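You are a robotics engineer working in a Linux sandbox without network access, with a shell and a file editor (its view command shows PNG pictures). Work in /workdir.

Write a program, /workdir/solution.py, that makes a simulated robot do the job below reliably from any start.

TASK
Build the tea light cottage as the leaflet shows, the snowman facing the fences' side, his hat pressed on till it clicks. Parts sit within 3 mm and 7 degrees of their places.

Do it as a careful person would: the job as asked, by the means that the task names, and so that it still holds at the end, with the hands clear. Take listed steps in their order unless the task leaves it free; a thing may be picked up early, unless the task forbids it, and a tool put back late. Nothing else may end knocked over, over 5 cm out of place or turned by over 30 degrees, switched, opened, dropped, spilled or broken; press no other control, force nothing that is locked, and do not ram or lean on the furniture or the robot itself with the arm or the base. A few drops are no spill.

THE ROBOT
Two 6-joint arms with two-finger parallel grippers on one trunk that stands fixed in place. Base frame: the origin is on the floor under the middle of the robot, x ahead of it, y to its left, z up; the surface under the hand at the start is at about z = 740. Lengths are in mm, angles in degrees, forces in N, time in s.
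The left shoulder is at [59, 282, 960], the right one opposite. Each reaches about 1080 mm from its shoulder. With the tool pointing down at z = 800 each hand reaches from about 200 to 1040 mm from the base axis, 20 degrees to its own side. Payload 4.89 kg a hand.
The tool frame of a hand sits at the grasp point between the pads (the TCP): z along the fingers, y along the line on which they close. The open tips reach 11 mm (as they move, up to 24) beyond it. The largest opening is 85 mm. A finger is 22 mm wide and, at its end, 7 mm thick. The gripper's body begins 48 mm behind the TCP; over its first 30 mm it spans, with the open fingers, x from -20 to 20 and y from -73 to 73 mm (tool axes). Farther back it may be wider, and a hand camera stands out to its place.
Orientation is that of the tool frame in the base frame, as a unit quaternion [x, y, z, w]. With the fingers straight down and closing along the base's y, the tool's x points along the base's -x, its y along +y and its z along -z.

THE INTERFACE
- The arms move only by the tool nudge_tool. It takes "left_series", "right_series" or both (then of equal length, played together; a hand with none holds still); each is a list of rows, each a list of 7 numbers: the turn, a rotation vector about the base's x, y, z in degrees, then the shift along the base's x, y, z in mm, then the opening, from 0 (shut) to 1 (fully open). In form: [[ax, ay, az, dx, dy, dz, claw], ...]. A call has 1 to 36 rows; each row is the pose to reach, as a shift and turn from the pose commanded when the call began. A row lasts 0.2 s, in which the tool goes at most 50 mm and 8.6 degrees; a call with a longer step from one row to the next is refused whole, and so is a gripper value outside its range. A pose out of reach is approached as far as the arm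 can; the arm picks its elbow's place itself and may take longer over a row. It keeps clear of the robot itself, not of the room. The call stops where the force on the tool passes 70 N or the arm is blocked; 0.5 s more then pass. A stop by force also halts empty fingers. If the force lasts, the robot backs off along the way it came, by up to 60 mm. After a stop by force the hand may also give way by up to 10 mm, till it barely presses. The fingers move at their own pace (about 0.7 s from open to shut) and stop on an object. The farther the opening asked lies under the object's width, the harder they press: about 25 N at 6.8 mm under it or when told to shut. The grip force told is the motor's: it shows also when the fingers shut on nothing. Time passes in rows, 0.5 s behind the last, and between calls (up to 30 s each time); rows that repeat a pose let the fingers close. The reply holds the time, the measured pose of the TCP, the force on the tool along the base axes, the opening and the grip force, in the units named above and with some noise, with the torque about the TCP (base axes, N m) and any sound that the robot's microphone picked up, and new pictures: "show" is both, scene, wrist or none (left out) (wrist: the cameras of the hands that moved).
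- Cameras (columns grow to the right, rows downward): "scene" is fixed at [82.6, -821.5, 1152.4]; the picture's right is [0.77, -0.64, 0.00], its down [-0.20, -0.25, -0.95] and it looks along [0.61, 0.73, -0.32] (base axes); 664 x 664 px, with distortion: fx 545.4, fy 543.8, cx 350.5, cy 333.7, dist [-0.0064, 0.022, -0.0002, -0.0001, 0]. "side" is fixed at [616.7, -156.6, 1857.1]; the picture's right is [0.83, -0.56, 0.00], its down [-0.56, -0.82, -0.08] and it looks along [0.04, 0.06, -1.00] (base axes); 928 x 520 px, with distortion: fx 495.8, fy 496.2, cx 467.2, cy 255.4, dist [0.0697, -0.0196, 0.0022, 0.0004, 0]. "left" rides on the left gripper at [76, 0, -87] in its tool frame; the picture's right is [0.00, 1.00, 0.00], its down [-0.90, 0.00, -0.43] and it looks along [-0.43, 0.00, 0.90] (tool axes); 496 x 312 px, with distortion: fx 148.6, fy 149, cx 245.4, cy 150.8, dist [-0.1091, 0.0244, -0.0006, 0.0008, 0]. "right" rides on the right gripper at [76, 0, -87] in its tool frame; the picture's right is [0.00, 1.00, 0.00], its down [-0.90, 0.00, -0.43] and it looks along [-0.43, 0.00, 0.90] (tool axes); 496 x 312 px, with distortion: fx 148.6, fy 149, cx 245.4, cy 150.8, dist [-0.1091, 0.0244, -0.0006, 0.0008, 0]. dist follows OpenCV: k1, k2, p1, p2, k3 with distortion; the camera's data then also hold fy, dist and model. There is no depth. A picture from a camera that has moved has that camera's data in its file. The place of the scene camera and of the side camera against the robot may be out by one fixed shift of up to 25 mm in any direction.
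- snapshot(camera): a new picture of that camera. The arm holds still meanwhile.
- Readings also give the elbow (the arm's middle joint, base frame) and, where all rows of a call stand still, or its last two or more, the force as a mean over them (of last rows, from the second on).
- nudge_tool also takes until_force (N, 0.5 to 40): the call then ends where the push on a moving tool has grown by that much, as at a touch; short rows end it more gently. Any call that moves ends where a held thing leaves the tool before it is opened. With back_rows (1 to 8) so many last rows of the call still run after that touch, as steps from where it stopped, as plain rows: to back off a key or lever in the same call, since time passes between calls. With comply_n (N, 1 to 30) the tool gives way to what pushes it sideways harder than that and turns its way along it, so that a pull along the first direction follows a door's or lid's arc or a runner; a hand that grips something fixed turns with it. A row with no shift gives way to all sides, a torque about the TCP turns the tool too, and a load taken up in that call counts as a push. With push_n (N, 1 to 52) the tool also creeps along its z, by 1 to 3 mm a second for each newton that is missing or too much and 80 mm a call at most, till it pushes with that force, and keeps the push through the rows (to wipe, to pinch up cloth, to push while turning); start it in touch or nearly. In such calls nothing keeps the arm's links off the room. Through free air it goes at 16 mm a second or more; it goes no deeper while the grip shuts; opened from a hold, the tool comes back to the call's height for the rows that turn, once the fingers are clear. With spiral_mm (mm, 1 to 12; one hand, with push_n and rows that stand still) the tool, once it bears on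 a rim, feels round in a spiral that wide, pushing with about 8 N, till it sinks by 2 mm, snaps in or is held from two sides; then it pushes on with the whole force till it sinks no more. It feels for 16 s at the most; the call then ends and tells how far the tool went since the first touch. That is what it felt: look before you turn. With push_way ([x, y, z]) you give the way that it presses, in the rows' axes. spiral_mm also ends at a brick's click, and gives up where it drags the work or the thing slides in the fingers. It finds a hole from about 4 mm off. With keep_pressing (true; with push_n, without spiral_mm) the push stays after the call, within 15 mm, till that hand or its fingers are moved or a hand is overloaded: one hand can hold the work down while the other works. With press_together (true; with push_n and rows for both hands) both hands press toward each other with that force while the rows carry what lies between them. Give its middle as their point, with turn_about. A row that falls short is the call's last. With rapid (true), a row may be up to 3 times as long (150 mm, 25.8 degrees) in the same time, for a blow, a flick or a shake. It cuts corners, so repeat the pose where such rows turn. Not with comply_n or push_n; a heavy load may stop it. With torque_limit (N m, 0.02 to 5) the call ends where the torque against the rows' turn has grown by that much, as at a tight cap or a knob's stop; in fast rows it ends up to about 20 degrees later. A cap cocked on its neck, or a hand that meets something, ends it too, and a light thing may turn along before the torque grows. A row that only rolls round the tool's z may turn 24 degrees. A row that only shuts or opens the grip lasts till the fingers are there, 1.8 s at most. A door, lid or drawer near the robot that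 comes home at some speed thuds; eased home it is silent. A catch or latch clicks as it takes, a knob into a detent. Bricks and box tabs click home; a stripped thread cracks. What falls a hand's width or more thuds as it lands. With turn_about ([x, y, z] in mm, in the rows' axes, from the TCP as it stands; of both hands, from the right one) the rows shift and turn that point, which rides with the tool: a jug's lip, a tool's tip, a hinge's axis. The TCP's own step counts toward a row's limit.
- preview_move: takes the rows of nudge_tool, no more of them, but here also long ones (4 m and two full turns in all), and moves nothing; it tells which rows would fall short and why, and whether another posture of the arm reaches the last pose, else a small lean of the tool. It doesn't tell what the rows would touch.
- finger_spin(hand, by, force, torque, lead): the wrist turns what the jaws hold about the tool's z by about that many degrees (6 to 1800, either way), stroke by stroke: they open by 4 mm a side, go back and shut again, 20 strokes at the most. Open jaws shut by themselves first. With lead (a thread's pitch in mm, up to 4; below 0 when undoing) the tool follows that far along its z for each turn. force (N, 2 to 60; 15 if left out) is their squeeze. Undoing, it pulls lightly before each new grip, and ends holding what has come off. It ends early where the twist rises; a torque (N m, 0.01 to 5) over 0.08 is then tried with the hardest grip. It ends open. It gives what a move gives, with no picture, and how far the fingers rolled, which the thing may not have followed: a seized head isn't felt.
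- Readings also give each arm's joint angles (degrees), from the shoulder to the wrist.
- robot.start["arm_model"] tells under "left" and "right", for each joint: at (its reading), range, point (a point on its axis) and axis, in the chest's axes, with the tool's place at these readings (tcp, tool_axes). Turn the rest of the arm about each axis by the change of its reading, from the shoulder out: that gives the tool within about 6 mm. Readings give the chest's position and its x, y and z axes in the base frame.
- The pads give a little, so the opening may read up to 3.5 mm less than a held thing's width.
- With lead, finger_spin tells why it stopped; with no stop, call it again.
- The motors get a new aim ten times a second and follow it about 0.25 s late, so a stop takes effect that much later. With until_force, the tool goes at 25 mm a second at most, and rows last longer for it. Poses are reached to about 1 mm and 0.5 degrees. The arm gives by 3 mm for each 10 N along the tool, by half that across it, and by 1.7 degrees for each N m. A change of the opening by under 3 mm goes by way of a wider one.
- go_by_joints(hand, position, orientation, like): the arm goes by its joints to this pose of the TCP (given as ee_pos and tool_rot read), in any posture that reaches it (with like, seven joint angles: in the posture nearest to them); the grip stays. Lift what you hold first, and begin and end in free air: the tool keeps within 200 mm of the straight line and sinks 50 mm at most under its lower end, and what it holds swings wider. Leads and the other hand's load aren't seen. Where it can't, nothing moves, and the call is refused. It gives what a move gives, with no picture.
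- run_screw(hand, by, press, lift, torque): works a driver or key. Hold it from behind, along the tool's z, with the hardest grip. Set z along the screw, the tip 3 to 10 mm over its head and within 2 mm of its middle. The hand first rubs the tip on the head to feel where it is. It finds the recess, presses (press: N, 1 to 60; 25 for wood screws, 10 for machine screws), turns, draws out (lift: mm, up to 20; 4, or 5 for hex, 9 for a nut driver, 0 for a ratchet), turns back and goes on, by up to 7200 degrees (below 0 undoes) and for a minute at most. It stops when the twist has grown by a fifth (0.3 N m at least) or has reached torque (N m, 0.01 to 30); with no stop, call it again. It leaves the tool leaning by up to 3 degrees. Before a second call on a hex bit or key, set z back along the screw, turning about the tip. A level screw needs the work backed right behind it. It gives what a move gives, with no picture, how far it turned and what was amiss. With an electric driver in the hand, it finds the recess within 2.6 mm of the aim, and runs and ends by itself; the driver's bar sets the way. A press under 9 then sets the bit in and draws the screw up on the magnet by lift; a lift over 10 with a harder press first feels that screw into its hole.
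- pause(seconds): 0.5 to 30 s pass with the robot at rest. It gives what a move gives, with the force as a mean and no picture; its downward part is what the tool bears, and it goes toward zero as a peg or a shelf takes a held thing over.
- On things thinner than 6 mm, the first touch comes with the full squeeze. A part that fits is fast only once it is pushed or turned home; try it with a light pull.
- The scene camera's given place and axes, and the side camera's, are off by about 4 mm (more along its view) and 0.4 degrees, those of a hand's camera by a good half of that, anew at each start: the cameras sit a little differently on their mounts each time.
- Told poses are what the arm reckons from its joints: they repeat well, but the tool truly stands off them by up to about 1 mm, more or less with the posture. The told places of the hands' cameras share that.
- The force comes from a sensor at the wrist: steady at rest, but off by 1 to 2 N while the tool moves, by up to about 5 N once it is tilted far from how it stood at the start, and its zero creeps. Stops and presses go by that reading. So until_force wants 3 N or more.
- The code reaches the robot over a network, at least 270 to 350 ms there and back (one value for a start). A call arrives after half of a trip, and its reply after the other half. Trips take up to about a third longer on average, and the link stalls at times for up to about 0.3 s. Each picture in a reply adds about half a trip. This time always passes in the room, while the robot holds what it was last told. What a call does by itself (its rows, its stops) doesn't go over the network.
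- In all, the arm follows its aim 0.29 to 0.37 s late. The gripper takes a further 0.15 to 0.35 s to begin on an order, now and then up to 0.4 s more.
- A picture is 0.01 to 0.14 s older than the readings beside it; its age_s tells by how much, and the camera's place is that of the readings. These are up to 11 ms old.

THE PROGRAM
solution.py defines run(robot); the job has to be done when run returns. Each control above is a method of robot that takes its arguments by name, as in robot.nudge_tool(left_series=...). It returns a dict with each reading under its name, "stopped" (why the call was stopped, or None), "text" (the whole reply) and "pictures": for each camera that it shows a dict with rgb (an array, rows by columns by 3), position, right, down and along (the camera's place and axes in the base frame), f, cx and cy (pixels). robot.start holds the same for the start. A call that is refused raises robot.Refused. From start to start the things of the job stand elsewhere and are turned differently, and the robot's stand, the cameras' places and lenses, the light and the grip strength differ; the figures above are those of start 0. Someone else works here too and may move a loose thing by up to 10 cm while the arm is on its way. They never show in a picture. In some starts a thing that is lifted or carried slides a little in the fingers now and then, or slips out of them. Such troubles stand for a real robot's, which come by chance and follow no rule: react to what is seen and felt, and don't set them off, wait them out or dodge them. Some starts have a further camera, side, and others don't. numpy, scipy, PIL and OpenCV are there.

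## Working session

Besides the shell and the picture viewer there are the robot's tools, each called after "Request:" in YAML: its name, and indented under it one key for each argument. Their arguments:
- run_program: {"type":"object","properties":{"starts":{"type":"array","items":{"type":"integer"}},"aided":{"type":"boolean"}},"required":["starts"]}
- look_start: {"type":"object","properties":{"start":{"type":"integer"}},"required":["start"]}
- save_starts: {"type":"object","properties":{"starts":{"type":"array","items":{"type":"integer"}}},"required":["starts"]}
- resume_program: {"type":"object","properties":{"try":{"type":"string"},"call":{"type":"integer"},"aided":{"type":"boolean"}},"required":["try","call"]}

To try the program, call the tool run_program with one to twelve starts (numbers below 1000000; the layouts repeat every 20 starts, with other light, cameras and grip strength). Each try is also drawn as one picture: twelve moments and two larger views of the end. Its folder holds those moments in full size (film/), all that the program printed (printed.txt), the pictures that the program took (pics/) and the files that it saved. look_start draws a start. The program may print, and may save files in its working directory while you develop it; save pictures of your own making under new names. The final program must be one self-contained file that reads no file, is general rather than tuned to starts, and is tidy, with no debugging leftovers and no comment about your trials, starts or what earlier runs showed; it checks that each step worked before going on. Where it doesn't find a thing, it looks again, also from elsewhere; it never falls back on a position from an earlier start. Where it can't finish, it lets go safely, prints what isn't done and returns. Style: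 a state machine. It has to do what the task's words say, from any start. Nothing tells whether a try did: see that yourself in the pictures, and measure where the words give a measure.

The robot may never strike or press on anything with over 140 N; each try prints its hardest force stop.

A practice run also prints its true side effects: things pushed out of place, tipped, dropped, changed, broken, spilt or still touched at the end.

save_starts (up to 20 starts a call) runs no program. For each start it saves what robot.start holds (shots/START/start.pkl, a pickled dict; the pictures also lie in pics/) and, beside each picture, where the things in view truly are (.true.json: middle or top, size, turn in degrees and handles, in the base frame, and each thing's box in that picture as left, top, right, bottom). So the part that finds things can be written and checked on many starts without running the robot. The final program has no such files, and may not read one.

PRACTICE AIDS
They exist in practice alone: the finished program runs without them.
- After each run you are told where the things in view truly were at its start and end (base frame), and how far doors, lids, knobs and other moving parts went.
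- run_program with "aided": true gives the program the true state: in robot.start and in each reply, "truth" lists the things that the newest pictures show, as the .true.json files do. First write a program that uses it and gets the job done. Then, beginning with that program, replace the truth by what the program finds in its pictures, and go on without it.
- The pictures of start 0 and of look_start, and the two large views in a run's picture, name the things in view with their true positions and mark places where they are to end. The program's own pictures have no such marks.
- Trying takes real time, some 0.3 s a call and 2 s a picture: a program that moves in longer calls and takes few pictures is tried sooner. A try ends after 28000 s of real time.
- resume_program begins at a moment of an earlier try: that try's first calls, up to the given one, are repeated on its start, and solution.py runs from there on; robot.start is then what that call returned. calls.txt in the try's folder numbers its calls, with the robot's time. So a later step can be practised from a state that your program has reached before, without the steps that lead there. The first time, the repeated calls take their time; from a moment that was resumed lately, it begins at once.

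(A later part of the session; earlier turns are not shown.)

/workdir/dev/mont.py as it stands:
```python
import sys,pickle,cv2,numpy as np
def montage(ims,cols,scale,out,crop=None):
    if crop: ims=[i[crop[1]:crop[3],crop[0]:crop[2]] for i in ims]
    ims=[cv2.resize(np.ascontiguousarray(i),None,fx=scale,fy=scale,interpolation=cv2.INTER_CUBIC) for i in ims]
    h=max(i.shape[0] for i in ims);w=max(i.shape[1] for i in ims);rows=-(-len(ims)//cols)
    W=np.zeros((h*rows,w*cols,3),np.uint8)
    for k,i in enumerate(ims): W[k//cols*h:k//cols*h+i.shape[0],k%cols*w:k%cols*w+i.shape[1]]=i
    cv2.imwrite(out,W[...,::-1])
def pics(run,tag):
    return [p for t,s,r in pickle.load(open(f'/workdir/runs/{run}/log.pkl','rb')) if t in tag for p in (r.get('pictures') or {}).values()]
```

```bash
cd /workdir; cat src/h_build.py dev/z_dev.py
```

```text
# ----------------------------------------------------------------------------- state machine

# Places over the table for the hand cameras: x, y and how far the tool leans forward.
SURVEY = {'right': ((400, -450, 0), (580, -450, 0), (700, -450, 18), (700, -200, 18), (580, -150, 0), (400, -150, 0)),
          'left': ((400, 290, 0), (580, 290, 0), (700, 200, 18), (400, 80, 0))}
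ATTEMPTS = 3  # for each step
IN_PADS = np.array([1, 0, 1, 0, 1, 0])  # the shifts and turns that closing pads leave as they are
RESTS_ON = {'hat': 'snowman', 'chimney': 'roof'}


class State(Enum):
    SURVEY = auto()
    CHOOSE = auto()
    SEARCH = auto()
    LOOK = auto()
    PICK = auto()
    CARRY = auto()
    ALIGN = auto()
    SEAT = auto()
    PRESS = auto()
    CHECK = auto()
    FINISH = auto()


def lookout(x, y, tilt=0, yaw=0, height=290):
    """The tool's pose that puts its camera over a point of the table."""
    return shift(x, y, TABLE_Z + height) @ turn(Z, yaw) @ turn(Y, -tilt) @ DOWN @ pose(np.negative(CAMERA_AT))


def misplacement(part, place):
    """How far a part is from a place, in mm and degrees, with its symmetry allowed for."""
    error, symmetry = inv(place) @ part.pose, KINDS[part.name].symmetry
    twisted = (heading(error) * symmetry + 180) % 360 - 180
    return (norm(apply(error, part.shape.middle) - part.shape.middle),
            np.hypot(lean(error), twisted / symmetry * (symmetry < 24)))


class Builder:
    """Takes each part of the leaflet's steps from where it lies to its place."""

    def __init__(self, robot):
        self.arms = [Arm(robot, 'right'), Arm(robot, 'left')]
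        self.arm, self.world = self.arms[0], World()
        self.built = []
        self.move = self.goal = self.guesses = self.last_seen = None
        self.attempts = 0

    def run(self):
        state = State.SURVEY
        while state is not State.FINISH:
            try:
                state = getattr(self, state.name.lower())()
            except Trouble as trouble:
                state = self.recover(trouble)
        self.finish()

    # Helpers

    @property
    def plinth(self):
        return self.world.named('plinth')[0]

    def obstacles(self, arm):
        hands = [hand_at(other.tool, other.width) for other in self.arms if other is not arm]
        return self.world.bodies + self.world.walls + hands

    def use(self, arm):
        """Makes this the working arm, with the other one out of its way."""
        for other in self.arms:
            if other is not arm and norm(other.aim - other.parking) > 5:
                self.arm = other
                other.follow(other.route(other.parking, self.obstacles(other)))
        self.arm = arm

    def views_from(self, arm, poses):
        """Views from those of the poses that the arm can get to, or from near them."""
        self.use(arm)
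        views = []
        for wanted in poses:
            goal = arm.vantage(wanted, self.obstacles(arm))
            if goal is not None:
                views.append(arm.follow(arm.route(goal, self.obstacles(arm)), OPEN, look=True))
        return views

    def views_round(self, point, reach):
        """Views of the table round a point, by the arm on that side."""
        arm = min(self.arms, key=lambda arm: norm(arm.shoulder - point))
        outward = np.degrees(np.arctan2(*(point - arm.shoulder)[1::-1]))
        return self.views_from(arm, [
            lookout(*apply(pose(point) @ turn(Z, outward + yaw), -reach * X)[:2], 0, outward + yaw, 240)
            for yaw in (-100, 0, 100)])

    def calibrate(self, arm, views):
        """Fits the mount of an arm's camera on the plinth, seen from several sides."""
        x, y, _ = self.plinth.pose[:3, 3]
        views = views + self.views_from(arm, [tool_pose((x, y, TABLE_Z + 145, 0, 0, yaw)) for yaw in (-115, 0, 115)])
        fit([self.plinth], views, self.world.bodies, (10, 10, 0, 0, 0, 5), reaches=(6, 4, 2.5, 1.5, 1.5),
            mount_spread=(3, 3, 8, 0.5, 0.5, 0.5))

    def next_place(self):
        name, offset = STEPS[len(self.built)]
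        outward = unit((offset[:3, 3] - STEPS[0][1][:3, 3]) * (1, 1, 0))
        return Place(self.plinth, offset, KINDS[name].entry, True, 12 * outward)

    def plan(self, parts, arms):
        """The best move for any of the parts: to the step's place, or else to a stopover."""
        place, obstacles = self.next_place(), self.world.bodies + self.world.walls
        moves = [plan_move(part, place, arms, obstacles) for part in parts]
        if any(moves):
            return min(filter(None, moves), key=lambda move: move.cost)
        for part in parts:
            for stopover in self.world.stopovers(part):
                move = plan_move(part, stopover, arms, obstacles)
                rest = self.world.without(part) + self.world.walls
                if move and plan_move(part.at(move.place.pose), place, self.arms, rest):
                    return move
        return None

    def sight_load(self, view):
        """Fits the held part, which may have slid between the pads."""
        arm, part = self.arm, self.arm.load
        if not KINDS[part.name].slotted:
            fit([part], [view], self.world.bodies, (0.4, 0.3, 0.2, 0.4, 0.5, 2), arm.tool, (2.5, 1.5), shadowed=True)
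        arm.grip = inv(part.pose) @ arm.tool

    def sight_place(self, view):
        """Fits what the held part goes onto. Returns the place's pose."""
        place, name = self.move.place, self.move.part.name
        if place.carrier is not self.world.table and not self.world.track(place.carrier, [view]):
            raise Trouble(f'the {place.carrier.name} is not to be seen')
        if place.final and name in RESTS_ON:
            base = self.world.named(RESTS_ON[name])[0]
            seen = base.at(base.pose)
            fit([seen], [view], self.world.without(base), (0.7, 0.7, 0.3, 0.5, 0.5, 1), reaches=(2.5, 1.5))
            return pose(apply(seen.pose @ inv(base.pose), place.pose[:3, 3]), place.pose[:3, :3])
        return place.pose

    def height(self):
        """How far the held part is over its place."""
        return self.arm.load.pose[2, 3] - self.goal[2, 3]

    def steer(self, target):
        """Brings the held part's foot to a pose; as the joints stick, the aim is led on beyond it."""
        arm = self.arm
        for _ in range(4):
            foot = arm.load.pose[:3, 3]
            miss, twisted = target[:3, 3] - foot, heading(target @ inv(arm.load.pose))
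            if norm(miss * (1, 1, 0.3)) < 0.22 and abs(twisted) < 0.3:
                break
            arm.send([pose(miss) @ about(foot, turn(Z, twisted)) @ arm.aim])

    def lower(self, force):
        """Lowers the held part into its place, slowly where it may meet something, till it bears."""
        arm, entry, heights = self.arm, self.move.place.entry, [self.height()]
        while heights[-1] > -3:
            heights.append(heights[-1] - (4.5 if 9 < heights[-1] < entry - 3 else 1.5))
        arm.send([shift(z=height - heights[0]) @ arm.aim for height in heights[1:37]], until_force=force)

    def let_go(self):
        """Opens the fingers a little and draws the hand back."""
        arm = self.arm
        arm.load = None
        arm.follow([], arm.held_width + RELEASE)
        arm.follow(arm.line(arm.aim @ shift(z=-BACK_OFF), 12))

    # States

    def survey(self):
        """Looks over the table, calibrates both cameras and finds all the things."""
        world, seen = self.world, {}
        for arm in self.arms:
            seen[arm] = self.views_from(arm, [lookout(*point) for point in SURVEY[arm.side]])
            arm.camera.white = table_white(seen[arm])
        views = sum(seen.values(), [])
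        world.bound(views)
        search = Search(views, world.bodies, world.area)
        for name in (*TRAYS, 'plinth', 'roof', 'leaflet'):
            any(world.discover(name, search) for _ in range(3))
        if not world.named('plinth'):
            raise Trouble('the plinth is not to be seen')
        for arm in reversed(self.arms):
            self.calibrate(arm, seen[arm])
        for tray in sum(map(world.named, TRAYS), []):
            world.track(tray, best_views(tray, views, 4))
        search = Search(views, world.bodies, world.area)
        for name in ('chimney', 'hat', 'tea light', 'snowman'):
            world.discover(name, search)
        return State.CHOOSE

    def choose(self):
        """Chooses the part, the arm and the grip for the next step."""
        if len(self.built) == len(STEPS):
            return State.FINISH
        parts = [part for part in self.world.named(STEPS[len(self.built)][0]) if part not in self.built]
        if not parts:
            return State.SEARCH
        self.move = self.plan(parts, self.arms)
        if not self.move:
            self.last_seen = parts[0].middle
            self.world.forget(parts[0])
            raise Trouble(f'there is no way to grip the {parts[0].name}')
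        return State.LOOK

    def search(self):
        """Looks for the next part: where it was last seen, then all over the table."""
        name, world = STEPS[len(self.built)][0], self.world
        points = [np.array([x, y, TABLE_Z]) for y in (-100, -400, 200) for x in (480, 760)]
        for point in ([] if self.last_seen is None else [self.last_seen]) + points:
            views = self.views_round(point, 70)
            if views and world.discover(name, Search(views, world.bodies, world.area), upright=False):
                return State.CHOOSE
        raise Trouble(f'the {name} is not to be seen')

    def look(self):
        """Measures the part from close by and settles the grip."""
        part, arm = self.move.part, self.move.arm
        expected, over = part.middle, part.pose @ self.move.grip @ shift(z=-75)
        side = over[:3, 1] * (1, 1, 0) * np.sign(over[:3, 1] @ (arm.shoulder - expected))
        views = self.views_from(arm, [pose(70 * side + 10 * Z) @ over, over])
        if not views or not self.world.locate(part, views):
            self.last_seen = expected
            self.world.forget(part)
            raise Trouble(f'the {part.name} is not where it was')
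        self.move = self.plan([part], [arm])
        if norm(part.middle - expected) > 25 or not self.move:
            self.attempts += 1
            return State.CHOOSE if self.attempts < ATTEMPTS else State.FINISH
        return State.PICK

    def pick(self):
        """Grips the part and lifts it clear."""
        move, arm, part = self.move, self.arm, self.move.part
        tool, rest = part.pose @ move.grip, self.world.without(part)
        arm.follow([], move.width + APPROACH)
        arm.follow(arm.route(tool @ shift(z=-BACK_OFF), self.obstacles(arm)))
        if arm.send(arm.line(tool, 4) + [tool], until_force=6) and norm((arm.tool - tool)[:3, 3]) > 2:
            raise Trouble(f'the fingers met something over the {part.name}')
        arm.follow([], 0)
        if not -4 < arm.width - move.width < 2.5:
            arm.follow([], move.width + APPROACH)
            raise Trouble(f'the fingers closed to {arm.width} mm, not on the {part.name}')
        self.world.seats.pop(part, None)
        slack = inv(arm.tool) @ tool
        part.pose = arm.tool @ twist(np.r_[slack[:3, 3], rotation_vector(slack)] * IN_PADS) @ inv(move.grip)
        arm.hold(part)
        lift = next((rise for rise in (25, 45, 65) if gap(part.at(shift(z=rise) @ part.pose), rest) > 4), 90)
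        arm.follow(arm.line(shift(z=lift) @ arm.aim, 7))
        return State.CARRY

    def carry(self):
        """Brings the part over its place."""
        arm, place = self.arm, self.move.place
        view = arm.follow(arm.route(place.above(HOVER) @ arm.grip, self.obstacles(arm)), look=True)
        expected = place.pose
        self.sight_load(view)
        self.goal = self.sight_place(view)
        return State.ALIGN if norm((self.goal - expected)[:3, 3]) < 8 else State.CARRY

    def align(self):
        """Holds the part just over its entry and measures both once more."""
        arm, poise = self.arm, shift(z=self.move.place.entry + POISE)
        view = arm.follow(arm.line(poise @ self.goal @ arm.grip, 8), look=True)
        self.goal = between(self.goal, self.sight_place(view))
        self.guesses = Guesses(KINDS[arm.load.name])
        return State.SEAT

    def seat(self):
        """Lowers the part into its place; where it lands on a rim, it tries a little to the side."""
        arm, entry, guesses = self.arm, self.move.place.entry, self.guesses
        self.steer(shift(z=entry + 2) @ self.goal @ spot(*guesses.best[:2], 0, guesses.best[2]))
        self.lower(5)
        if 1.5 < self.height() < entry - 3:
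            self.lower(14)
        if self.move.part.name == 'hat' and self.move.place.final and self.height() < entry - 2:
            return State.PRESS
        if self.height() < 2:
            return State.CHECK
        landed = inv(self.goal) @ arm.load.pose
        guesses.rule_out((*landed[:2, 3], heading(landed)))
        arm.follow(arm.line(shift(z=max(entry + 3 - self.height(), 3)) @ arm.aim, 5))
        if guesses.misses > 8:
            raise Trouble(f'the {arm.load.name} does not go into its place')
        return State.SEAT

    def press(self):
        """Presses the hat on till it clicks."""
        arm = self.arm
        for force in (15, 25, 38):
            if 'click' in arm.reply['text']:
                break
            arm.send(arm.line(shift(z=-14) @ arm.aim, 1), until_force=force)
        return State.CHECK

    def check(self):
        """Lets go of the part and sees whether it stands in its place."""
        part, place, world = self.move.part, self.move.place, self.world
        self.let_go()
        views = self.views_from(self.arm, [self.arm.aim @ shift(z=-30)])
        if place.carrier is not world.table:
            world.track(place.carrier, views)
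        part.pose = place.pose
        fit([part], views, world.bodies, (1.5, 1.5, 1.5, 2, 2, 4))
        distance, angle = misplacement(part, place.pose)
        if distance > 2.5 or angle > 6 or merit(part, views, world.bodies).share < FOUND:
            raise Trouble(f'the {part.name} is not in its place')
        if place.carrier is not world.table:
            world.seat(part, place.carrier, place.offset)
        if place.final:
            self.built.append(part)
            self.attempts, self.last_seen = 0, None
        return State.CHOOSE

    def recover(self, trouble):
        """Gets the hand clear after some trouble, and says how to go on."""
        print(f'Step {len(self.built) + 1}: {trouble}.')
        arm = self.arm
        self.attempts += 1
        if isinstance(trouble, Dropped):
            self.last_seen = arm.load.middle
            self.world.forget(arm.load)
            arm.load = None
        if not arm.clear([arm.aim], [body for body in self.obstacles(arm) if body is not arm.load], 14):
            arm.send(arm.line(shift(z=BACK_OFF) @ arm.aim, 8))
        if self.attempts >= ATTEMPTS:
            return State.FINISH
        if not self.world.named('plinth'):
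            return State.SURVEY
        return State.CARRY if arm.load else State.CHOOSE

    def finish(self):
        """Clears the hands away and reports."""
        self.use(None)
        missing = [name for name, _ in STEPS[len(self.built):]]
        print(f'Not done: {", ".join(missing)}.' if missing else 'The cottage is built.')


def run(robot):
    Builder(robot).run()


# ======== DEV ONLY ========
import pickle, time, traceback, os
np.set_printoptions(precision=1, suppress=True, linewidth=200)
BB = []; LOG = []; OUT = open('dev.txt', 'w'); TRUTH = []
def say(*a): print(*a, file=OUT, flush=True)
class Spy:
    def __init__(s, robot): s.r = robot; s.start = robot.start; s.Refused = robot.Refused; s.n = 0
    def nudge_tool(s, **kw):
        if kw.get('show') and BB and (BB[0].arm.load or s.n in (2, 18, 19, 20)): kw['show'] = 'both'
        t = time.time(); rep = s.r.nudge_tool(**kw); rep['wall'] = time.time() - t; s.n += 1; side = 'left' if 'left_series' in kw else 'right'
        if rep.get('truth'): TRUTH[:] = rep['truth']
        rec = {k: v for k, v in rep.items() if k != 'pictures'}
        rec['pictures'] = {n: dict(p, rgb=cv2.imencode('.png', np.asarray(p['rgb']))[1]) for n, p in (rep.get('pictures') or {}).items() if n != 'side'}
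        LOG.append(('call', s.n, kw, rec))
        extra = [l for l in rep['text'].split('\n') if l.strip() and not l.startswith(('left_', 'right_', 'chest', 'time', 'left joints', 'right joints', 'stopped in'))]
        opts = {k: v for k, v in kw.items() if 'series' not in k and k != 'show'}
        if opts or rep['stopped'] or extra:
            say(f"    c{s.n} {list(opts.values())} z{rep[side+'_ee_pos'][2]} F{rep[side+'_contact_force']} T{rep[side+'_torque']} w{rep[side+'_width']}", 'F-STOP' if 'as much as was asked' in (rep['stopped'] or '') else (rep['stopped'] or '')[:150], ' | '.join(extra)[:200])
        return rep
def terr(b):
    c = [t for t in TRUTH if b.name.split()[-1] in t['name'] and (b.name in t['name'] or 'gable' not in b.name)]
    if not c: return ''
    t = min(c, key=lambda t: norm(b.middle - t['centre'])); per = 360 / max(KINDS[b.name].symmetry, KINDS[b.name].lookalikes)
    return f"[err {b.middle - t['centre']} yaw {(heading(b.pose) - t['yaw'] + per / 2) % per - per / 2:.0f} tilt {lean(b.pose):.0f}/{t['tilt']}]"
def snapshot_state(B):
    w = B.world; idx = {b: i for i, b in enumerate(w.bodies)}
    return dict(bodies=[(b.name, b.pose.copy()) for b in w.bodies], seats={idx[p]: (idx[c], o) for p, (c, o) in w.seats.items() if p in idx}, built=[idx.get(p) for p in B.built],
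                cams={a.side: (a.camera.mount, a.camera.white) for a in B.arms}, area=w.area, part=idx.get(B.move.part) if B.move else None,
                grip=B.arm.grip if B.arm else None, side=B.arm.side if B.arm else None, goal=getattr(B, 'goal', None), offset=B.move.place.offset if B.move else None)
def wrap(cls, name, post):
    f = getattr(cls, name)
    def g(s, *a, **k):
        t = time.process_time(); r = f(s, *a, **k); post(s, r, time.process_time() - t, *a); return r
    setattr(cls, name, g)
def post_state(name):
    def post(B, r, dt, *a):
        n = B.arms[0].robot.n; LOG.append(('state', n, name, snapshot_state(B))); m = B.move; x = ''
        if name == 'survey': x = '\n'.join(f'   {b.name} {b.pose[:3,3]} {heading(b.pose):.0f} l{lean(b.pose):.0f} {terr(b)}' for b in B.world.bodies[1:] if b not in B.world.seats) + '\n' + str([np.r_[a.camera.mount[:3, 3], rotation_vector(a.camera.mount)] for a in B.arms])
        if name == 'choose' and m and r is State.LOOK: x = f'=== {len(B.built)} {m.part.name} {m.arm.side} cost {m.cost:.1f} final {m.place.final}'
        if name == 'look' and m: x = f'{m.part.pose[:3,3]} l{lean(m.part.pose):.0f} {terr(m.part)} slant {slant(m.part.pose @ m.grip):.0f} w{m.width}'
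        if name == 'pick': x = f'w {B.arm.width}'
        if name in ('seat', 'press') and B.arm.load: x = f'height {B.height():.1f} side {(inv(B.goal) @ B.arm.load.pose)[:2,3]} {heading(inv(B.goal) @ B.arm.load.pose):.1f}'
        if name == 'recover': x = str(a[0])
        if name not in ('carry', 'align') or r.name not in ('ALIGN', 'SEAT'): say(f'c{n} {name}->{r.name} {dt:.0f}s', x)
    return post
for _n in [s.name.lower() for s in State if s is not State.FINISH] + ['recover']: wrap(Builder, _n, post_state(_n))
_sl = Builder.sight_load
def sight_load(B, view):
    p = B.arm.load; before = p.pose; r = _sl(B, view); T = B.arm.tool
    d = T[:3, :3].T @ (p.pose - before)[:3, 3]; rv = T[:3, :3].T @ rotation_vector(p.pose @ inv(before))
    say(f'    load foot{d} rot{rv} q{LASTFIT[0]:.2f} {terr(p)}'); truth_slide(B); return r
def truth_slide(B):
    p = B.arm.load; c = [t for t in TRUTH if p.name.split()[-1] in t['name'] and (p.name in t['name'] or 'gable' not in p.name)]
    if c and p.name != 'roof':
        d = min(c, key=lambda t: norm(p.middle - t['centre']))['centre'] - p.middle
        if 3 < abs(d[2]) and norm(d) < 40: say(f'    SLIDE {d}'); p.pose = pose(d * (0, 0, 1)) @ p.pose; B.arm.grip = inv(p.pose) @ B.arm.tool
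Builder.sight_load = sight_load
_tr = World.track
def track(W, c, views, *a, **k):
    before = c.pose; r = _tr(W, c, views, *a, **k)
    (not r or norm((c.pose - before)[:3,3]) > 0.9 or LASTFIT[0] < 0.62) and say(f'    track {c.name} {r} d{(c.pose - before)[:3,3]} {heading(c.pose @ inv(before)):.1f} q{LASTFIT[0]:.2f}'); return r
World.track = track
LASTFIT = [0]; _fit = fit
def fit(*a, **k):
    LASTFIT[0] = _fit(*a, **k); return LASTFIT[0]
wrap(World, 'settle', lambda W, r, dt, *a: say(f'    settle {r.body.name} sh{r.share:.2f} {r.body.pose[:3,3]} {heading(r.body.pose):.0f} l{lean(r.body.pose):.0f}'))
wrap(Search, 'best', lambda S, r, dt, *a: say(f'    best {r.body.name} sh{r.share:.2f} g{r.gain:.0f} {r.body.pose[:3,3]} l{lean(r.body.pose):.0f} {dt:.0f}s'))
_mp = misplacement
def misplacement(part, place):
    r = _mp(part, place); e = inv(place) @ part.pose
    say(f'    placed {part.name} d{r[0]:.1f} a{r[1]:.1f} {e[:3,3]} {rotation_vector(e)} q{LASTFIT[0]:.2f}'); return r
def run(robot):
    t0 = time.time(); LOG.append(('start', 0, None, {k: v for k, v in robot.start.items() if k != 'pictures'}))
    try: BB.append(Builder(Spy(robot))); BB[0].run()
    except Exception: say(traceback.format_exc()); print(traceback.format_exc()[-600:])
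    finally: say(f'real {time.time() - t0:.0f}s cpu {time.process_time():.0f}s'); pickle.dump(LOG, open('log.pkl', 'wb'))
_lo = Builder.lower
def lower(B, force):
    _lo(B, force); e = inv(B.goal) @ B.arm.load.pose; say(f'      landed {e[:3,3]} {heading(e):.1f}')
Builder.lower = lower
```

```bash
cd /workdir; cat dev/lib.py dev/brief.py dev/t27.py dev/t28.py dev/t29.py; ls runs; ls runs/010_start7 | head -30; du -sh runs; df -h /workdir | tail -1
```

```text
import glob,pickle,sys,time,re
import numpy as np
np.set_printoptions(precision=2,suppress=True,linewidth=170)
for f in sorted(glob.glob('/workdir/src/*.py')): exec(compile(open(f).read(),f,'exec'))
from mont import montage
def loadlog(run): return pickle.load(open(f'/workdir/runs/{run}/log.pkl','rb'))
def toolpose(rep,side): return pose(rep[side+'_ee_pos'],Rotation.from_quat(rep[side+'_tool_rot']).as_matrix())
def logviews(L,tags,cams=None):
    cams=cams or {s:Camera() for s in ('left','right','scene')}; V=[]; last={}
    for t,s,r in L:
        last.update(r); last['pictures']=r.get('pictures'); r=last
        if t in tags:
            for n,p in (r.get('pictures') or {}).items():
                if n in cams:
                    v=View(p,cams[n],Body('hand',hand_shape(int(round(min(r[s+'_width'],85)))),toolpose(r,s))); v.side=n; v.tag=t; V.append(v)
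    return V
def overlay(view,bodies,scene=(),scale=4,pad=12,crop=None,gamma=1.0):
    O=Outline(bodies,view,[b for b in scene if b not in bodies]); px=view.project(O.points)
    if crop is None:
        if not len(px): return np.zeros((10,10,3),'uint8')
        lo=np.maximum(px.min(0)-pad,0).astype(int); hi=np.minimum(px.max(0)+pad,view.size).astype(int)
    else: lo,hi=np.array(crop[:2]),np.array(crop[2:])
    im=view.rgb[lo[1]:hi[1],lo[0]:hi[0]]
    if scale>20: scale=scale/max(im.shape[:2])
    im=cv2.resize(np.ascontiguousarray(((im/255.)**gamma*255).astype('uint8')),None,fx=scale,fy=scale,interpolation=cv2.INTER_CUBIC)
    for p in px: cv2.circle(im,tuple(((p-lo+.5)*scale*16-8).round().astype(int)),14,(0,255,255),-1,cv2.LINE_AA,4)
    return im
def show(ims,cols,out='a'): montage(ims,cols,1,f'/workdir/pics/{out}.png')
SH={'plinth':plinth_pieces(),'post':post_pieces(),'side wall':wall_pieces(),'door':gable_pieces(1),'window':gable_pieces(0),'fence':fence_pieces(),'fir':fir_pieces(),'roof':roof_pieces(),'chimney':chimney_pieces(),'light':light_pieces(),'snowman':snowman_pieces(),'hat':hat_pieces(),'leaflet':leaflet_pieces(),'table':[(box(1500,1500,(-30,0)),'table')]}
SH={k:Shape(v) for k,v in SH.items()}
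def truthbodies(T):
    out=[]
    for t in T:
        k=[n for n in list(SH)[:10] if n in t['name']]
        if not k: continue
        k=k[0]; S=SH[k]; P=shift(*t['centre'])@turn(Z,t['yaw'])@pose(-S.middle)
        if k=='plinth': P[2,3]=740+PLINTH
        out.append(Body(k,S,P)); out[-1].t=t
    return out
def calibrated(s):
    L=loadlog(f'007_start{s}'); B=truthbodies(L[0][2]['truth']); V=logviews(L,['calib','survey'])
    for side in ('left','right'):
        W=[v for v in V if v.side==side]
        W[0].camera.white=table_white([v for v in W if v.tag=='survey'])
        fit(B[:1],W,[],(10,10,0,0,0,5),mount_spread=(3,3,8,.5,.5,.5),reaches=(6,4,2.5,1.5,1.5))
    return B,V
def ortho(V,P):
    ims=[]
    for v in V:
        px=v.project(P); ok=v.holds(px,3)&(px[...,1]<175)&(abs(px[...,0]-245)<200)
        im=sample(v.image,px); im[~ok]=np.nan; ims.append(im)
    import warnings; warnings.simplefilter('ignore')
    return np.nan_to_num(np.nanmedian(ims,0))

TAB=Body('table',TABLE,shift(600,0,740))

def drawn(view,bodies,scene,scale=1.25): return overlay(view,bodies,scene,scale=scale,crop=(0,0,496,250))
def errs(found,T):
    out=[]
    for t in T:
        c=[b for b in found if b.name.split()[-1] in t['name'] and (b.name in t['name'] or 'gable' not in b.name)]
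        if not c: out.append(t['name'][-8:]+' MISSING'); continue
        b=min(c,key=lambda b:norm(b.middle-t['centre'])); d=b.middle-t['centre']; per=360/KINDS[b.name].symmetry
        a=(heading(b.pose)-t['yaw']+per/2)%per-per/2 if per>20 else 0
        if norm(d)>4 or abs(a)>4 or abs(lean(b.pose)-t['tilt'])>4: out.append(f"{b.name} {d.round(1)} yaw{a:.0f} lean{lean(b.pose):.0f}/{t['tilt']}")
    return out
def cached(s,tags=('survey',)):
    bodies,cams=pickle.load(open(f'/workdir/cache/big{s}.pkl','rb')); L=loadlog(f'007_start{s}')
    return [TAB]+[Body(n,KINDS[n].shape,p) for n,p in bodies],logviews(L,tags,{k:Camera(*c) for k,c in cams.items()}),L[0][2]['truth']
class Run:
    """replay helper for z_dev logs"""
    def __init__(s,name):
        s.L=loadlog(name); s.calls={n:(kw,r) for t,n,kw,r in s.L if t=='call'}; s.states=[(n,k,d) for t,n,k,d in s.L if t=='state']; s.start=s.L[0][3]
    def state(s,n):
        """latest snapshot before call n"""
        return [x for x in s.states if x[0]<n][-1][2]
    def world(s,n):
        d=s.state(n); W=World(); W.bodies+=[Body(nm,KINDS[nm].shape,p.copy()) for nm,p in d['bodies'][1:]]; W.area=d['area']
        W.seats={W.bodies[i]:(W.bodies[c],o) for i,(c,o) in d['seats'].items()}
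        W.part=W.bodies[d['part']] if d['part'] is not None else None; W.d=d; return W
    def view(s,n,d=None):
        kw,r=s.calls[n]; side='left' if 'left_series' in kw else 'right'; p=dict(r['pictures'][side]); p['rgb']=cv2.imdecode(p['rgb'],1)
        d=d or s.state(max(n,s.states[0][0]+1)); v=View(p,Camera(*d['cams'][side]),hand_at(toolpose(r,side),r[side+'_width'])); v.tool=toolpose(r,side); v.truth=r.get('truth'); return v
    def pics(s,a=0,b=10**6): return [n for n,(kw,r) in s.calls.items() if r['pictures'] and a<=n<=b]
def sceneview(R,n,cam):
    kw,r=R.calls[n]; side='left' if 'left_series' in kw else 'right'; p=dict(r['pictures']['scene']); p['rgb']=cv2.imdecode(p['rgb'],1)
    v=View(p,cam,hand_at(toolpose(r,side),r[side+'_width'])); v.tool=toolpose(r,side); v.truth=r.get('truth'); return v
def scenecam(R,verbose=False):
    cam=Camera(); W=R.world(22); v=sceneview(R,2,cam)
    pts=np.array([(x,y,740) for x in range(320,900,10) for y in range(-500,400,10)],float); px=v.project(pts); c=sample(v.rgb,px[v.holds(px)]).astype(float)
    cam.white=np.median(c[(np.ptp(c,axis=1)<0.22*c.max(1))&(c.mean(1)>.7*np.percentile(c.mean(1),80))],0)
    G=[b for b in W.bodies if b.name in ('plinth',*TRAYS) or b in W.seats]
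    sh=Shape([(apply(b.pose,c),*col) for b in G for c,*col in b.shape.source])
    t=time.time(); m=merit(Body('all',sh,pose()),[v],W.without(*G),grid(36,1.5,v.pose[:3,0],v.pose[:3,1]))
    cam.mount=pose(-v.pose[:3,:3].T@m.body.pose[:3,3]); q=fit(G,[v],W.bodies,np.zeros(6),reaches=(4,2.5,1.5,1.5),mount_spread=(8,8,15,.5,.5,.5))
    if verbose: print(m.share,m.body.pose[:3,3],cam.mount[:3,3],rotation_vector(cam.mount),q,time.time()-t)
    return cam
import sys,re
for f in sys.argv[1:]:
    print('#####',f); line=''
    for l in open(f'/workdir/runs/{f}/dev.txt'):
        l=re.sub(r'\s+',' ',l.strip()).replace('[ ','[').replace(' ]',']')
        if '===' in l: print(line); line=l.split(' ')[0]+' '+l.split('===')[1].replace(' final True','').replace(' cost','')
        elif 'look->' in l: line+=' '+(re.search(r'\[err.*',l) or re.search('$',l)).group(0).replace('slant ','s').replace(' tilt 0/0','')
        elif l.startswith('load'): line+=' L'+(re.search(r'\[err.*',l) or re.search('$',l)).group(0).replace('err ','').replace(' tilt 0/0','')
        elif l.startswith('landed'): m=re.findall(r'-?[\d.]+',l); line+=f' ({float(m[0]):g},{float(m[1]):g},{float(m[2]):g})'
        elif l.startswith('placed'): line+=' P '+' '.join(re.findall(r' [daq][\d.]+',l))
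        elif 'recover' in l: line+='\n    '+l
        elif l.startswith(('SLIDE','real')): line+=' '+l
    print(line)
from lib import *
def dump(name,a,b):
    R=Run(name); print(name)
    for n in range(a,b+1):
        kw,r=R.calls[n]; s='left' if 'left_series' in kw else 'right'
        print(' ',n,r['time'],len(kw[s+'_series']),np.round(kw[s+'_series'][-1][3:6],1),r[s+'_ee_pos'],r[s+'_contact_force'],r[s+'_torque'],r[s+'_width'],r[s+'_gripper_force'],(r['stopped'] or '')[:60],re.findall('heard.*',r['text']))
if __name__=='__main__':
    dump('010_start0',112,116); dump('010_start1',77,81); dump('010_start1',219,222); dump('010_start2',44,48); dump('010_start5',372,376)
    for s in (0,1,2,4,5,6,7,8):
        R=Run(f'010_start{s}'); print(s,[(n,re.findall('heard.*',r['text'])[0]) for n,(kw,r) in R.calls.items() if 'heard' in r['text']], 'grip', sorted(r['left_gripper_force'] for kw,r in R.calls.values() if 19<r['left_width']<21)[10])
from lib import *
ims=[]
for s,a in ((0,238),(1,318),(5,255),(7,205),(8,181)):
    R=Run(f'010_start{s}'); P=R.pics(a+1,a+22)[:4]
    look=[n for n,k,d in R.states if k=='look' and n>a][0]; pick=[n for n,k,d in R.states if k=='pick' and n>a][0]
    for n in P[:3]:
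        v=R.view(n); W=R.world(look+1); p=W.part
        if n>pick: p.pose=v.tool@inv(R.state(pick+1)['grip'])
        c=v.project(p.middle); r=36*160/norm(p.middle-v.eye)*.8+4; crop=tuple(int(x) for x in (c[0]-r,c[1]-r,c[0]+r,c[1]+r))
        ims.append(cv2.resize(v.rgb[crop[1]:crop[3],crop[0]:crop[2]],(330,330),interpolation=cv2.INTER_CUBIC))
        ims.append(overlay(v,[p],W.bodies,scale=330,crop=crop))
show(ims,6)
from lib import *
ims=[]
for s,ns in ((0,(46,178,246)),(1,(80,220,445)),(4,(70,123,182)),(5,(83,192,375)),(6,(46,107,162)),(7,(144,213,269))):
    R=Run(f'010_start{s}'); cam=scenecam(R,True)
    for n in ns:
        n=[k for k in R.pics(n-2,n+5) if 'scene' in R.calls[k][1]['pictures']][0]
        v=sceneview(R,n,cam); W=R.world(n); p=W.part; p.pose=v.tool@inv(W.d['grip'])
        c=v.project(p.middle); r=50; crop=tuple(int(x) for x in (c[0]-r,c[1]-r,c[0]+r,c[1]+r))
        ims.append(cv2.resize(v.rgb[crop[1]:crop[3],crop[0]:crop[2]],(330,330),interpolation=cv2.INTER_CUBIC))
        ims.append(overlay(v,[p],W.bodies,scale=330,crop=crop))
show(ims,6)
002_start19
003_start0
004_start0
005_start7
006_start7
007_start0
007_start1
007_start14
007_start17
007_start19
007_start2
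007_start3
007_start4
007_start5
007_start6
007_start8
007_start9
008_start0
008_start4
009_start0
009_start4
010_start0
010_start1
010_start2
010_start4
010_start5
010_start6
010_start7
010_start8
calls.txt
dev.txt
film
film.png
log.pkl
pics
printed.txt
solution.py
909M	runs
/dev/vda        252G  2.5G   79G   4% /
```

```bash
cd /workdir; python3 dev/brief.py 010_start1 010_start4 010_start5 010_start6 | cut -c1-420
```

```text
##### 010_start1

c21  0 tea light right 2.0 [err [-0. 0.5 3.4] yaw -6] s0 w38 L[[0.1 0.3 3.9] yaw -7] SLIDE [-0.1 -0.3 -3.9] (-0.4,0.3,-0.6) P  d1.2  a1.7  q0.81
c38  1 post left 1.3 [err [-0.1 1.3 -0.1] yaw -0] s0 w20 L[[0.2 0.7 0.4] yaw -0] (0.5,0.6,8.9) (0.7,0.5,8.6) (0.7,-0.5,8.5) (0.6,-0.3,-1.3) P  d1.0  a0.6  q0.72
c72  2 post left 1.4 [err [0.2 1.4 0.1] yaw -0] s0 w20
    c80 recover->CHOOSE 0s the post has slipped out of the fingers
c80  2 post left 1.5 [err [0.5 1.5 0.1] yaw -0] s0 w20 L[[-0.1 0.6 -0.2] yaw -0 tilt 1/0] (0.1,-0.6,-1) P  d0.4  a0.3  q0.60
c97  3 post left 1.6 [err [-0.2 0.9 -0.] yaw -0] s0 w20 L[[-0.2 -1. 0.3] yaw -0 tilt 1/1] (0.4,-0,10.8) (0.6,0.3,10.8) (-1.1,-0.1,10) (-1.1,0,9) (-0.7,-0.2,9.9) (-0.9,0.3,-0.1) P  d0.3  a0.5  q0.90
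c146  4 post right 7.2 [err [-0.3 0.9 -0.1] yaw -16 tilt 90/90] s45 w20 L[[0.9 0.2 -0.2] yaw -0 tilt 0/1] (-0.2,-0.7,6.8) (-0.2,-0.9,6.7) (-0.1,-0.2,6.6) (-0.2,-0.2,6.5) (-0.2,0.1,6.6) (-0.1,0,6.5) (0.2,0.4,6.6) (0.4,0.4,6.5) (0.5,-0.1,6.4) (0.6,-0.2,6.4) (-0.2,0.4,6.7) (-0.7,0.7,6.8) (-0.4,1.1,6.7) (-0.3,1,6.6) (-0.5,0.2,6.9) (-1.1,0,6.9) (0,0.8,6.6) (0.2,0.6,6.5)
    c219 recover->CARRY 0s the post does not go into its place L[[0.7 -0. 7.5] yaw 1 tilt 0/1] SLIDE [-0.7 0. -7.5]
    c221 recover->CHOOSE 0s the post has slipped out of the fingers
c227  4 post left 1.8 [err [0.1 1.5 -0.1] yaw -0] s0 w20 L[[-0.5 0.2 3.4] yaw -0] SLIDE [0.5 -0.2 -3.4] (0.1,0.3,-0.1) P  d0.2  a0.7  q0.72
c244  5 window gable left 1.5 [err [0. 1.2 0.3] yaw -0] s0 w6 L[[0. 1. -0.1] yaw 0] (0.3,0.4,0.6) P  d1.3  a2.3  q0.90
c261  6 door gable left 1.5 [err [0.1 0.6 0.3] yaw -1] s0 w6 L[[0.6 1. 0.5] yaw -0] (0.8,0.3,0.3) P  d1.4  a2.4  q0.89
c278  7 side wall left 1.5 [err [0.2 0.8 -0.] yaw -0] s0 w6 L[[1.4 0.4 -0.] yaw 0 tilt 1/1] (-0.3,0.6,0.4) P  d1.1  a1.7  q0.92
c295  8 side wall left 1.7 [err [0.4 0.5 0.2] yaw -0] s0 w6 L[[-0.8 -0.3 0.8] yaw -0] (0.4,-1,73.1) (0.1,-0.2,-0.3) P  d0.4  a0.5  q0.95
c318  9 snowman right 2.9  L (1,-0,7.1) (0.5,0.3,7.9) (-0.5,0.1,8.1) (1,-0,7) (-0.5,-0.5,8.3) (0.7,0,7.5) (-0.8,0.7,8.2) (0.8,0.2,7.1) (0.6,0.2,7.5)
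    c378 recover->CARRY 0s the snowman does not go into its place L (0.4,-0.3,7.5) (0.5,0.2,7.3) (-0.5,0.4,8.4) (0.5,0.3,7.9) (-0.2,0,8.5) (0.8,-0.1,6.9) (0.6,-0.1,-2.4) P  d0.5  a2.2  q0.45
c417  10 hat right 2.0  L (0.6,-0.6,-2.3) P  d1.7  a1.2  q0.86
c437  11 roof right 1.7 [err [0.4 0.8 1.3] yaw 0 tilt 7/7] s7 w14 L[[0.2 -0.6 7.3] yaw -0 tilt 1/0] (-0.7,-0.9,8.1) (-0.4,-1.1,8) (-0.5,-0,8.1) (-0.5,-0.6,8.1) (-0.3,0.2,8.2) (-0.2,0,8.2) (0.1,0.9,8) (-0,0.9,8) (0.1,0,8.1) (0.2,0,8) (0.1,-1.2,8.2) (0.1,-0.9,8.1) (0.7,-0.5,8.5) (0.6,-0.8,8.4) (-2.1,-0.5,9) (-1.8,-0.9,7.9) (0.7,-0.5,9.6) (0.1,-1.1,8.5)
    c511 recover->CARRY 0s the roof does not go into its place L[[-0.2 -1.4 10.2] yaw 0 tilt 1/1] (-0.7,-0.1,10.7) (-0.7,-0.6,10.7) (-0.3,0.5,10.7) (-0.3,-0,10.8) (-0.2,0.4,10.7) (-0.1,0.2,10.7) (0.2,-0.3,11) (-0.1,-0.1,10.8) (-0.1,-0.7,11) (-0.4,-0.1,10.8) (-0.1,-0.7,10.8) (0.1,-0.7,10.7) (-0.2,-0,10.6) (-0.1,0.1,10.6) (-0.2,0.8,10.9) (-0.3,0.7,10.7) (0.1,-0.4,11) (0.2,-0.9,10.7)
    c577 recover->CARRY 0s the roof does not go into its place L[[-0.3 -0.5 10.1] yaw 0 tilt 2/0] (-0.2,-0.2,10.3) (-0.7,-0.9,10.2) (0.4,-0.6,10.6) (-0.1,-0.6,10.2) (-0.7,0.1,10.1) (-0.6,0.1,10) (0.1,0.7,10.3) (-0.1,-0,10.3) (0.1,0.2,10.6) (-0.1,0.4,10.2) (0.5,-0.2,10.6) (0.1,-0.4,10.2) (0.2,-0.9,10.4) (-0,-1.2,10.1) (0.7,0.2,10.7) (-0.1,-0.9,10.2) (1.1,0.5,11.2) (0.8,-0.1,10.7)
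    c640 recover->FINISH 0s the roof does not go into its place real 2352s cpu 78s
##### 010_start4

c21  0 tea light right 1.9 [err [1.8 0.4 0.7] yaw 2] s0 w38 L[[0.6 0.8 1.2] yaw 2] (-0.3,0.2,1.2) P  d1.6  a2.7  q0.59
c38  1 post left 1.2 [err [1.5 -0.2 0.2] yaw -0] s0 w20 L[[1.2 0.3 -0.1] yaw 0] (0.9,-0.1,8.9) (-0.4,-0.2,-1.2) P  d0.7  a0.4  q0.84
c62  2 post left 1.4 [err [1. 0.3 0.2] yaw -0] s0 w20 L[[0.3 1.8 3.1] yaw 0 tilt 0/1] SLIDE [-0.3 -1.8 -3.1] (-0.9,0.1,9) (0.7,-0.1,10.3) (-0.6,-0.1,9.4) (-0.3,-0.3,9.2) (0.4,0.1,10) (0.8,0.6,10.2) (-1,0.8,-0.7) P  d0.4  a0.5  q0.50
c115  3 post left 1.6 [err [1.6 -0.4 0.1] yaw 0] s0 w20 L[[-0.9 0.3 -0.] yaw -1] (-0.2,-0.2,11) (-0.3,-0.2,11) (-0.3,0.4,10.5) (0.6,0.9,10.3) (0.3,0.9,10) (0.4,0.7,10) (0.7,-0.4,11.2) (1.1,1,9.7) (1,-0.1,11.1)
    c180 recover->CARRY 0s the post does not go into its place L[[-0.3 0.4 -0.] yaw 0] (-0.8,0.3,11.1) (0.2,0.4,10.6) (-0.3,0.1,11.4) (-0.3,0.1,10.6) (0.3,-0.3,11.4) (-0.1,-1.2,11.3) (-1.4,-0.6,11.1) (0.6,-0.8,11.3) (-0.7,-0.7,11.2)
    c236 recover->CARRY 0s the post does not go into its place L[[0. 0. -0.2] yaw 0] (0.4,1.2,11.7) (0.4,0.1,12.6) (-0.4,0.6,12) (-0.6,-0.5,12.7) (0.3,0.7,12) (0,0.1,12.4) (0.2,-0.6,12.5) (-0.3,0.7,11.9) (-0.6,0.2,12.1)
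    c290 recover->FINISH 0s the post does not go into its place real 980s cpu 50s
##### 010_start5

c21  0 tea light right 1.9 [err [-0.3 -0.6 0.9] yaw -2] s0 w38 L[[-0.5 0.4 1.5] yaw -2 tilt 1/0] (0.2,0.2,1.3) P  d2.3  a2.1  q0.75
c38  1 post left 1.2 [err [-0.1 -0.6 0.2] yaw -0] s0 w20 L[[-0.1 0. -0.1] yaw -0] (0.3,0.5,-1.2) P  d0.9  a0.5  q0.77
c57  2 post left 1.3 [err [-0.2 -0.6 0.2] yaw -0] s0 w20 L[[-0.7 0.1 -0.] yaw -0] (1.2,0.1,-0.9) P  d0.5  a0.4  q0.92
c75  3 post left 1.3 [err [-0.2 -0.9 0.2] yaw -0] s0 w20 L[[0.1 0.4 0.4] yaw 0] (-0.8,-0.4,8.9) (-0.4,-0.7,9) (0.2,-0.5,9.1) (-0.4,0.5,9.8) (-0,-0.7,8.7) (0.5,-0.4,9.1) (0.6,0.6,9.8) (-0.3,-0.7,8.9) (0.2,-0.2,9.3)
    c134 recover->CARRY 0s the post does not go into its place L[[-0.1 -0.3 -0.1] yaw 0] (-0.2,-1,9.2) (-0.3,1,10.2) (-0.7,-1,9) (0,-0.8,8.9) (-0.5,-0.9,-0.9) P  d0.7  a0.5  q0.99
c167  4 post left 1.1 [err [-0.7 -0.5 0.9] yaw 0] s0 w20 L[[0.1 -0.8 1.2] yaw -0] (0.2,0,-0.4) P  d0.3  a0.5  q0.88
c184  5 window gable left 1.3 [err [-0.6 -1.2 0.8] yaw -0] s0 w6 L[[0.5 -0.3 0.6] yaw 0] (0.4,0.7,1.2) P  d0.4  a0.7  q0.99
c201  6 door gable left 1.5 [err [-0.7 -1.6 0.7] yaw -0] s0 w6 L[[-1.2 0.1 0.8] yaw 0] (-0.3,-0.7,1.3) P  d1.2  a0.4  q0.90
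c218  7 side wall left 1.2 [err [-0.6 -1.3 0.3] yaw 0] s0 w6 L[[0.4 -1.3 0.5] yaw -0] (-0,0.9,73.3) (0.3,-0.2,1) P  d0.5  a1.8  q0.90
c238  8 side wall left 1.2 [err [-0.4 -1.2 0.4] yaw -0] s0 w6 L[[-0.3 -0.8 0.9] yaw 0] (0.2,-0.2,0.3) P  d0.5  a1.9  q0.84
c255  9 snowman right 2.6  L (-0.3,0.6,8.8) (0.6,-0.1,9.6) (-0.8,0.2,8.2) (-0.6,0.2,8.7) (0.5,-0.5,9.7) (-0.6,0.4,8.6) (-0.2,-0.1,9.1) (-0.5,0.3,8.7) (0.8,0.2,9.6)
    c321 recover->CARRY 0s the snowman does not go into its place L (-0.4,0.3,8.6) (0.3,-0.1,9.4) (-0.2,-0.1,8.9) (-0.5,0.3,9) (0.1,0.7,9.4) (-0.4,-1.4,9.8) (0.4,-0.3,9.5) (0.3,-0.2,9.3) (-0.6,0.3,9.1)
    c374 recover->CARRY 0s the snowman does not go into its place
    c375 recover->FINISH 0s the snowman has slipped out of the fingers real 1284s cpu 59s
##### 010_start6

c21  0 tea light right 1.8 [err [-0.6 -0.9 1.2] yaw 5] s0 w38 L[[-0.6 -1. 1.8] yaw 4] (0.5,0.1,1.4) P  d2.1  a2.1  q0.88
c38  1 post left 1.4 [err [-1. -0. 0.1] yaw -0] s0 w20 L[[0.4 0.7 0.5] yaw 0] (-0.4,-0.1,9.3) (-0.3,0.3,9.4) (0.6,0.3,9.3) (0.4,-0.1,9.4) (0,-1.2,9.4) (0.3,0.4,9.4) (0.3,0.3,9.5) (0.2,-0.9,9.6) (0.4,1.1,9.3)
    c105 recover->CARRY 0s the post does not go into its place L[[1.1 1.3 -0.2] yaw -0] (0.3,0.1,9.5) (-0.5,-0.5,9.3) (-0.4,1,9.5) (-0.3,0,9.4) (0,-0.8,9.5) (0.2,0.6,9.4) (0.1,-0.3,9.4) (0.4,-0.1,9.5) (0.6,0.1,9.2)
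    c160 recover->CARRY 0s the post does not go into its place L[[1.1 0.9 -0.3] yaw 1] (-0.3,-0,9.5) (1,0.5,9.3) (0.2,-0.7,9.4) (-0.6,0.4,9.4) (0.5,0.2,9.4) (0.5,0.3,9.6) (-0.3,0.6,9.6) (-0.9,-0.3,9.2) (-0.5,-0.6,9.5)
    c212 recover->FINISH 0s the post does not go into its place real 728s cpu 47s
```

```bash
cd /workdir; sed -n 1,75p runs/010_start6/dev.txt | cut -c1-200; cat runs/010_start6/printed.txt | tail -30 | cut -c1-250
```

```text
    best large tray sh0.88 g5713 [ 653.8 -280.   756. ] l0 4s
    best small tray sh0.94 g12430 [633.7 317.7 756. ] l0 5s
    best plinth sh0.69 g404 [642.7  16.1 760. ] l0 3s
    best roof sh0.72 g809 [ 788.7 -320.9  806.1] l6 4s
    best leaflet sh0.25 g551 [823.5   3.2 740. ] l0 6s
    track large tray True d[-0.9  0.2  0. ] 0.1 q0.84
    track small tray True d[-0.   1.6  0. ] 0.3 q0.81
    best chimney sh0.91 g249 [ 623.4 -299.2  756. ] l0 3s
    best hat sh0.87 g114 [ 447.7 -326.3  740. ] l0 2s
    best tea light sh0.50 g41 [ 590.9 -441.9  740. ] l0 3s
    best snowman sh0.49 g19 [ 425.9 -239.8  740. ] l0 4s
c21 survey->CHOOSE 40s    large tray [ 652.9 -279.8  756. ] 1 l0 
   small tray [633.7 319.3 756. ] -74 l0 
   plinth [642.7  16.6 760. ] 157 l0 [err [-0.3 -1.4  0.5] yaw -1 tilt 0/0]
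   roof [ 788.7 -320.9  806.1] 151 l6 [err [ 0.3 -1.1  1. ] yaw -0 tilt 6/7]
   leaflet [823.5   3.2 740. ] 2 l0 
   chimney [ 623.4 -299.2  756. ] -122 l0 [err [-0.6 -1.2  0.5] yaw 0 tilt 0/0]
   hat [ 447.7 -326.3  740. ] 20 l0 
   tea light [ 590.9 -441.9  740. ] -153 l0 [err [-0.1 -1.9  0. ] yaw 2 tilt 0/0]
   snowman [ 425.9 -239.8  740. ] 157 l0 
[array([-0.1, -0.8, -0.4,  0. ,  0. , -0.1]), array([ 1.7, -0.2,  0.3, -0.1, -0. , -0.3])]
c21 choose->LOOK 0s === 0 tea light right cost 1.8 final True
    settle tea light sh0.52 [ 590.4 -440.9  741.2] -150 l0
    best tea light sh0.37 g19 [ 590.  -441.2  757.4] l179 1s
    settle tea light sh0.38 [ 590.3 -441.3  757.2] 36 l178
c23 look->PICK 2s [ 590.4 -440.9  741.2] l0 [err [-0.6 -0.9  1.2] yaw 5 tilt 0/0] slant 0 w38
    c26 [6] z774.9 F[-1.3, -0.2, 0.7] T[0.02, -0.19, 0.01] w50.0  
c28 pick->CARRY 0s w 37.1
    load foot[ 0.2  1.  -0.1] rot[-0.4 -0.2  0. ] q0.60 [err [-0.6 -1.   1.8] yaw 4 tilt 0/0]
    c35 [5] z795.4 F[-0.4, -0.3, 0.7] T[0.09, -0.08, 0.01] w37.1 F-STOP 
      landed [0.5 0.1 1.4] -0.2
c35 seat->CHECK 0s height 1.4 side [0.5 0.1] -0.2
    placed tea light d2.1 a2.1 [0.8 0.3 1.8] [-2.1 -0.6  0.2] q0.88
c38 check->CHOOSE 0s 
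c38 choose->LOOK 0s === 1 post left cost 1.4 final True
c42 look->PICK 0s [531.  387.  746.1] l0 [err [-1.  -0.   0.1] yaw -0 tilt 0/0] slant 0 w20
    c45 [6] z830.5 F[0.0, 0.1, -0.1] T[0.0, -0.02, 0.0] w32.0  
c47 pick->CARRY 0s w 20.1
    load foot[0. 0. 0.] rot[0. 0. 0.] q0.97 [err [0.4 0.7 0.5] yaw 0 tilt 0/0]
    c55 [5] z844.4 F[-0.1, -0.6, 0.5] T[0.07, -0.04, 0.01] w20.1 F-STOP 
      landed [-0.4 -0.1  9.3] -0.2
c56 seat->SEAT 0s height 12.7 side [-0.3  0.3] -0.2
    c61 [5] z844.5 F[-0.6, -0.4, 0.3] T[0.06, -0.12, 0.0] w20.1 F-STOP 
      landed [-0.3  0.3  9.4] -0.2
c62 seat->SEAT 0s height 12.9 side [-0.3  0.5] -0.2
    c67 [5] z844.4 F[-0.5, -0.4, 0.9] T[0.06, -0.04, 0.0] w20.1 F-STOP 
      landed [0.6 0.3 9.3] 0.2
c68 seat->SEAT 0s height 13.0 side [0.4 0.4] 0.2
    c73 [5] z844.5 F[-0.2, 0.2, 0.9] T[-0.04, -0.03, 0.01] w20.1 F-STOP 
      landed [ 0.4 -0.1  9.4] -0.2
c74 seat->SEAT 0s height 13.3 side [0.4 0. ] -0.2
    c79 [5] z844.5 F[-0.6, -0.2, 0.3] T[0.01, -0.12, 0.0] w20.1 F-STOP 
      landed [ 0.  -1.2  9.4] 0.2
c80 seat->SEAT 0s height 12.5 side [ 0.1 -1.1] 0.2
    c85 [5] z844.5 F[-0.4, 0.0, 0.8] T[-0.01, -0.09, 0.01] w20.1 F-STOP 
      landed [0.3 0.4 9.4] -0.2
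c86 seat->SEAT 0s height 12.9 side [0.2 0.4] -0.2
    c91 [5] z844.6 F[-0.4, 0.3, 0.4] T[-0.05, -0.08, 0.01] w20.1 F-STOP 
      landed [0.3 0.3 9.5] -0.2
c92 seat->SEAT 0s height 12.6 side [0.1 0.2] -0.2
    c97 [5] z844.7 F[0.0, -0.2, 1.0] T[0.01, -0.05, 0.0] w20.1 F-STOP 
      landed [ 0.2 -0.9  9.6] -0.2
c98 seat->SEAT 0s height 12.5 side [-0.  -1.2] -0.2
    c103 [5] z844.4 F[-0.5, 0.0, 0.9] T[0.0, -0.08, 0.01] w20.1 F-STOP 
      landed [0.4 1.1 9.3] 0.4
c105 recover->CARRY 0s the post does not go into its place
    load foot[0. 0. 0.] rot[-0.  0.  0.] q0.77 [err [ 1.1  1.3 -0.2] yaw -0 tilt 0/0]
    c112 [5] z844.6 F[-0.1, -0.3, 0.5] T[0.02, -0.05, 0.02] w20.1 F-STOP 
      landed [0.3 0.1 9.5] 0.0
c113 seat->SEAT 0s height 12.4 side [0.2 0.2] 0.0
    c118 [5] z844.4 F[-0.6, -0.5, 0.5] T[0.08, -0.07, 0.01] w20.1 F-STOP 
      landed [-0.5 -0.5  9.3] 0.0
c119 seat->SEAT 0s height 13.1 side [-0.4 -0.4] 0.0
    c124 [5] z844.6 F[0.1, -0.3, 0.5] T[0.03, 0.01, 0.0] w20.1 F-STOP 
      landed [-0.4  1.   9.5] -0.4
Step 2: the post does not go into its place.
Step 2: the post does not go into its place.
Step 2: the post does not go into its place.
Not done: post, post, post, post, window gable, door gable, side wall, side wall, snowman, hat, roof, chimney, fir, fir, fence, fence.
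```

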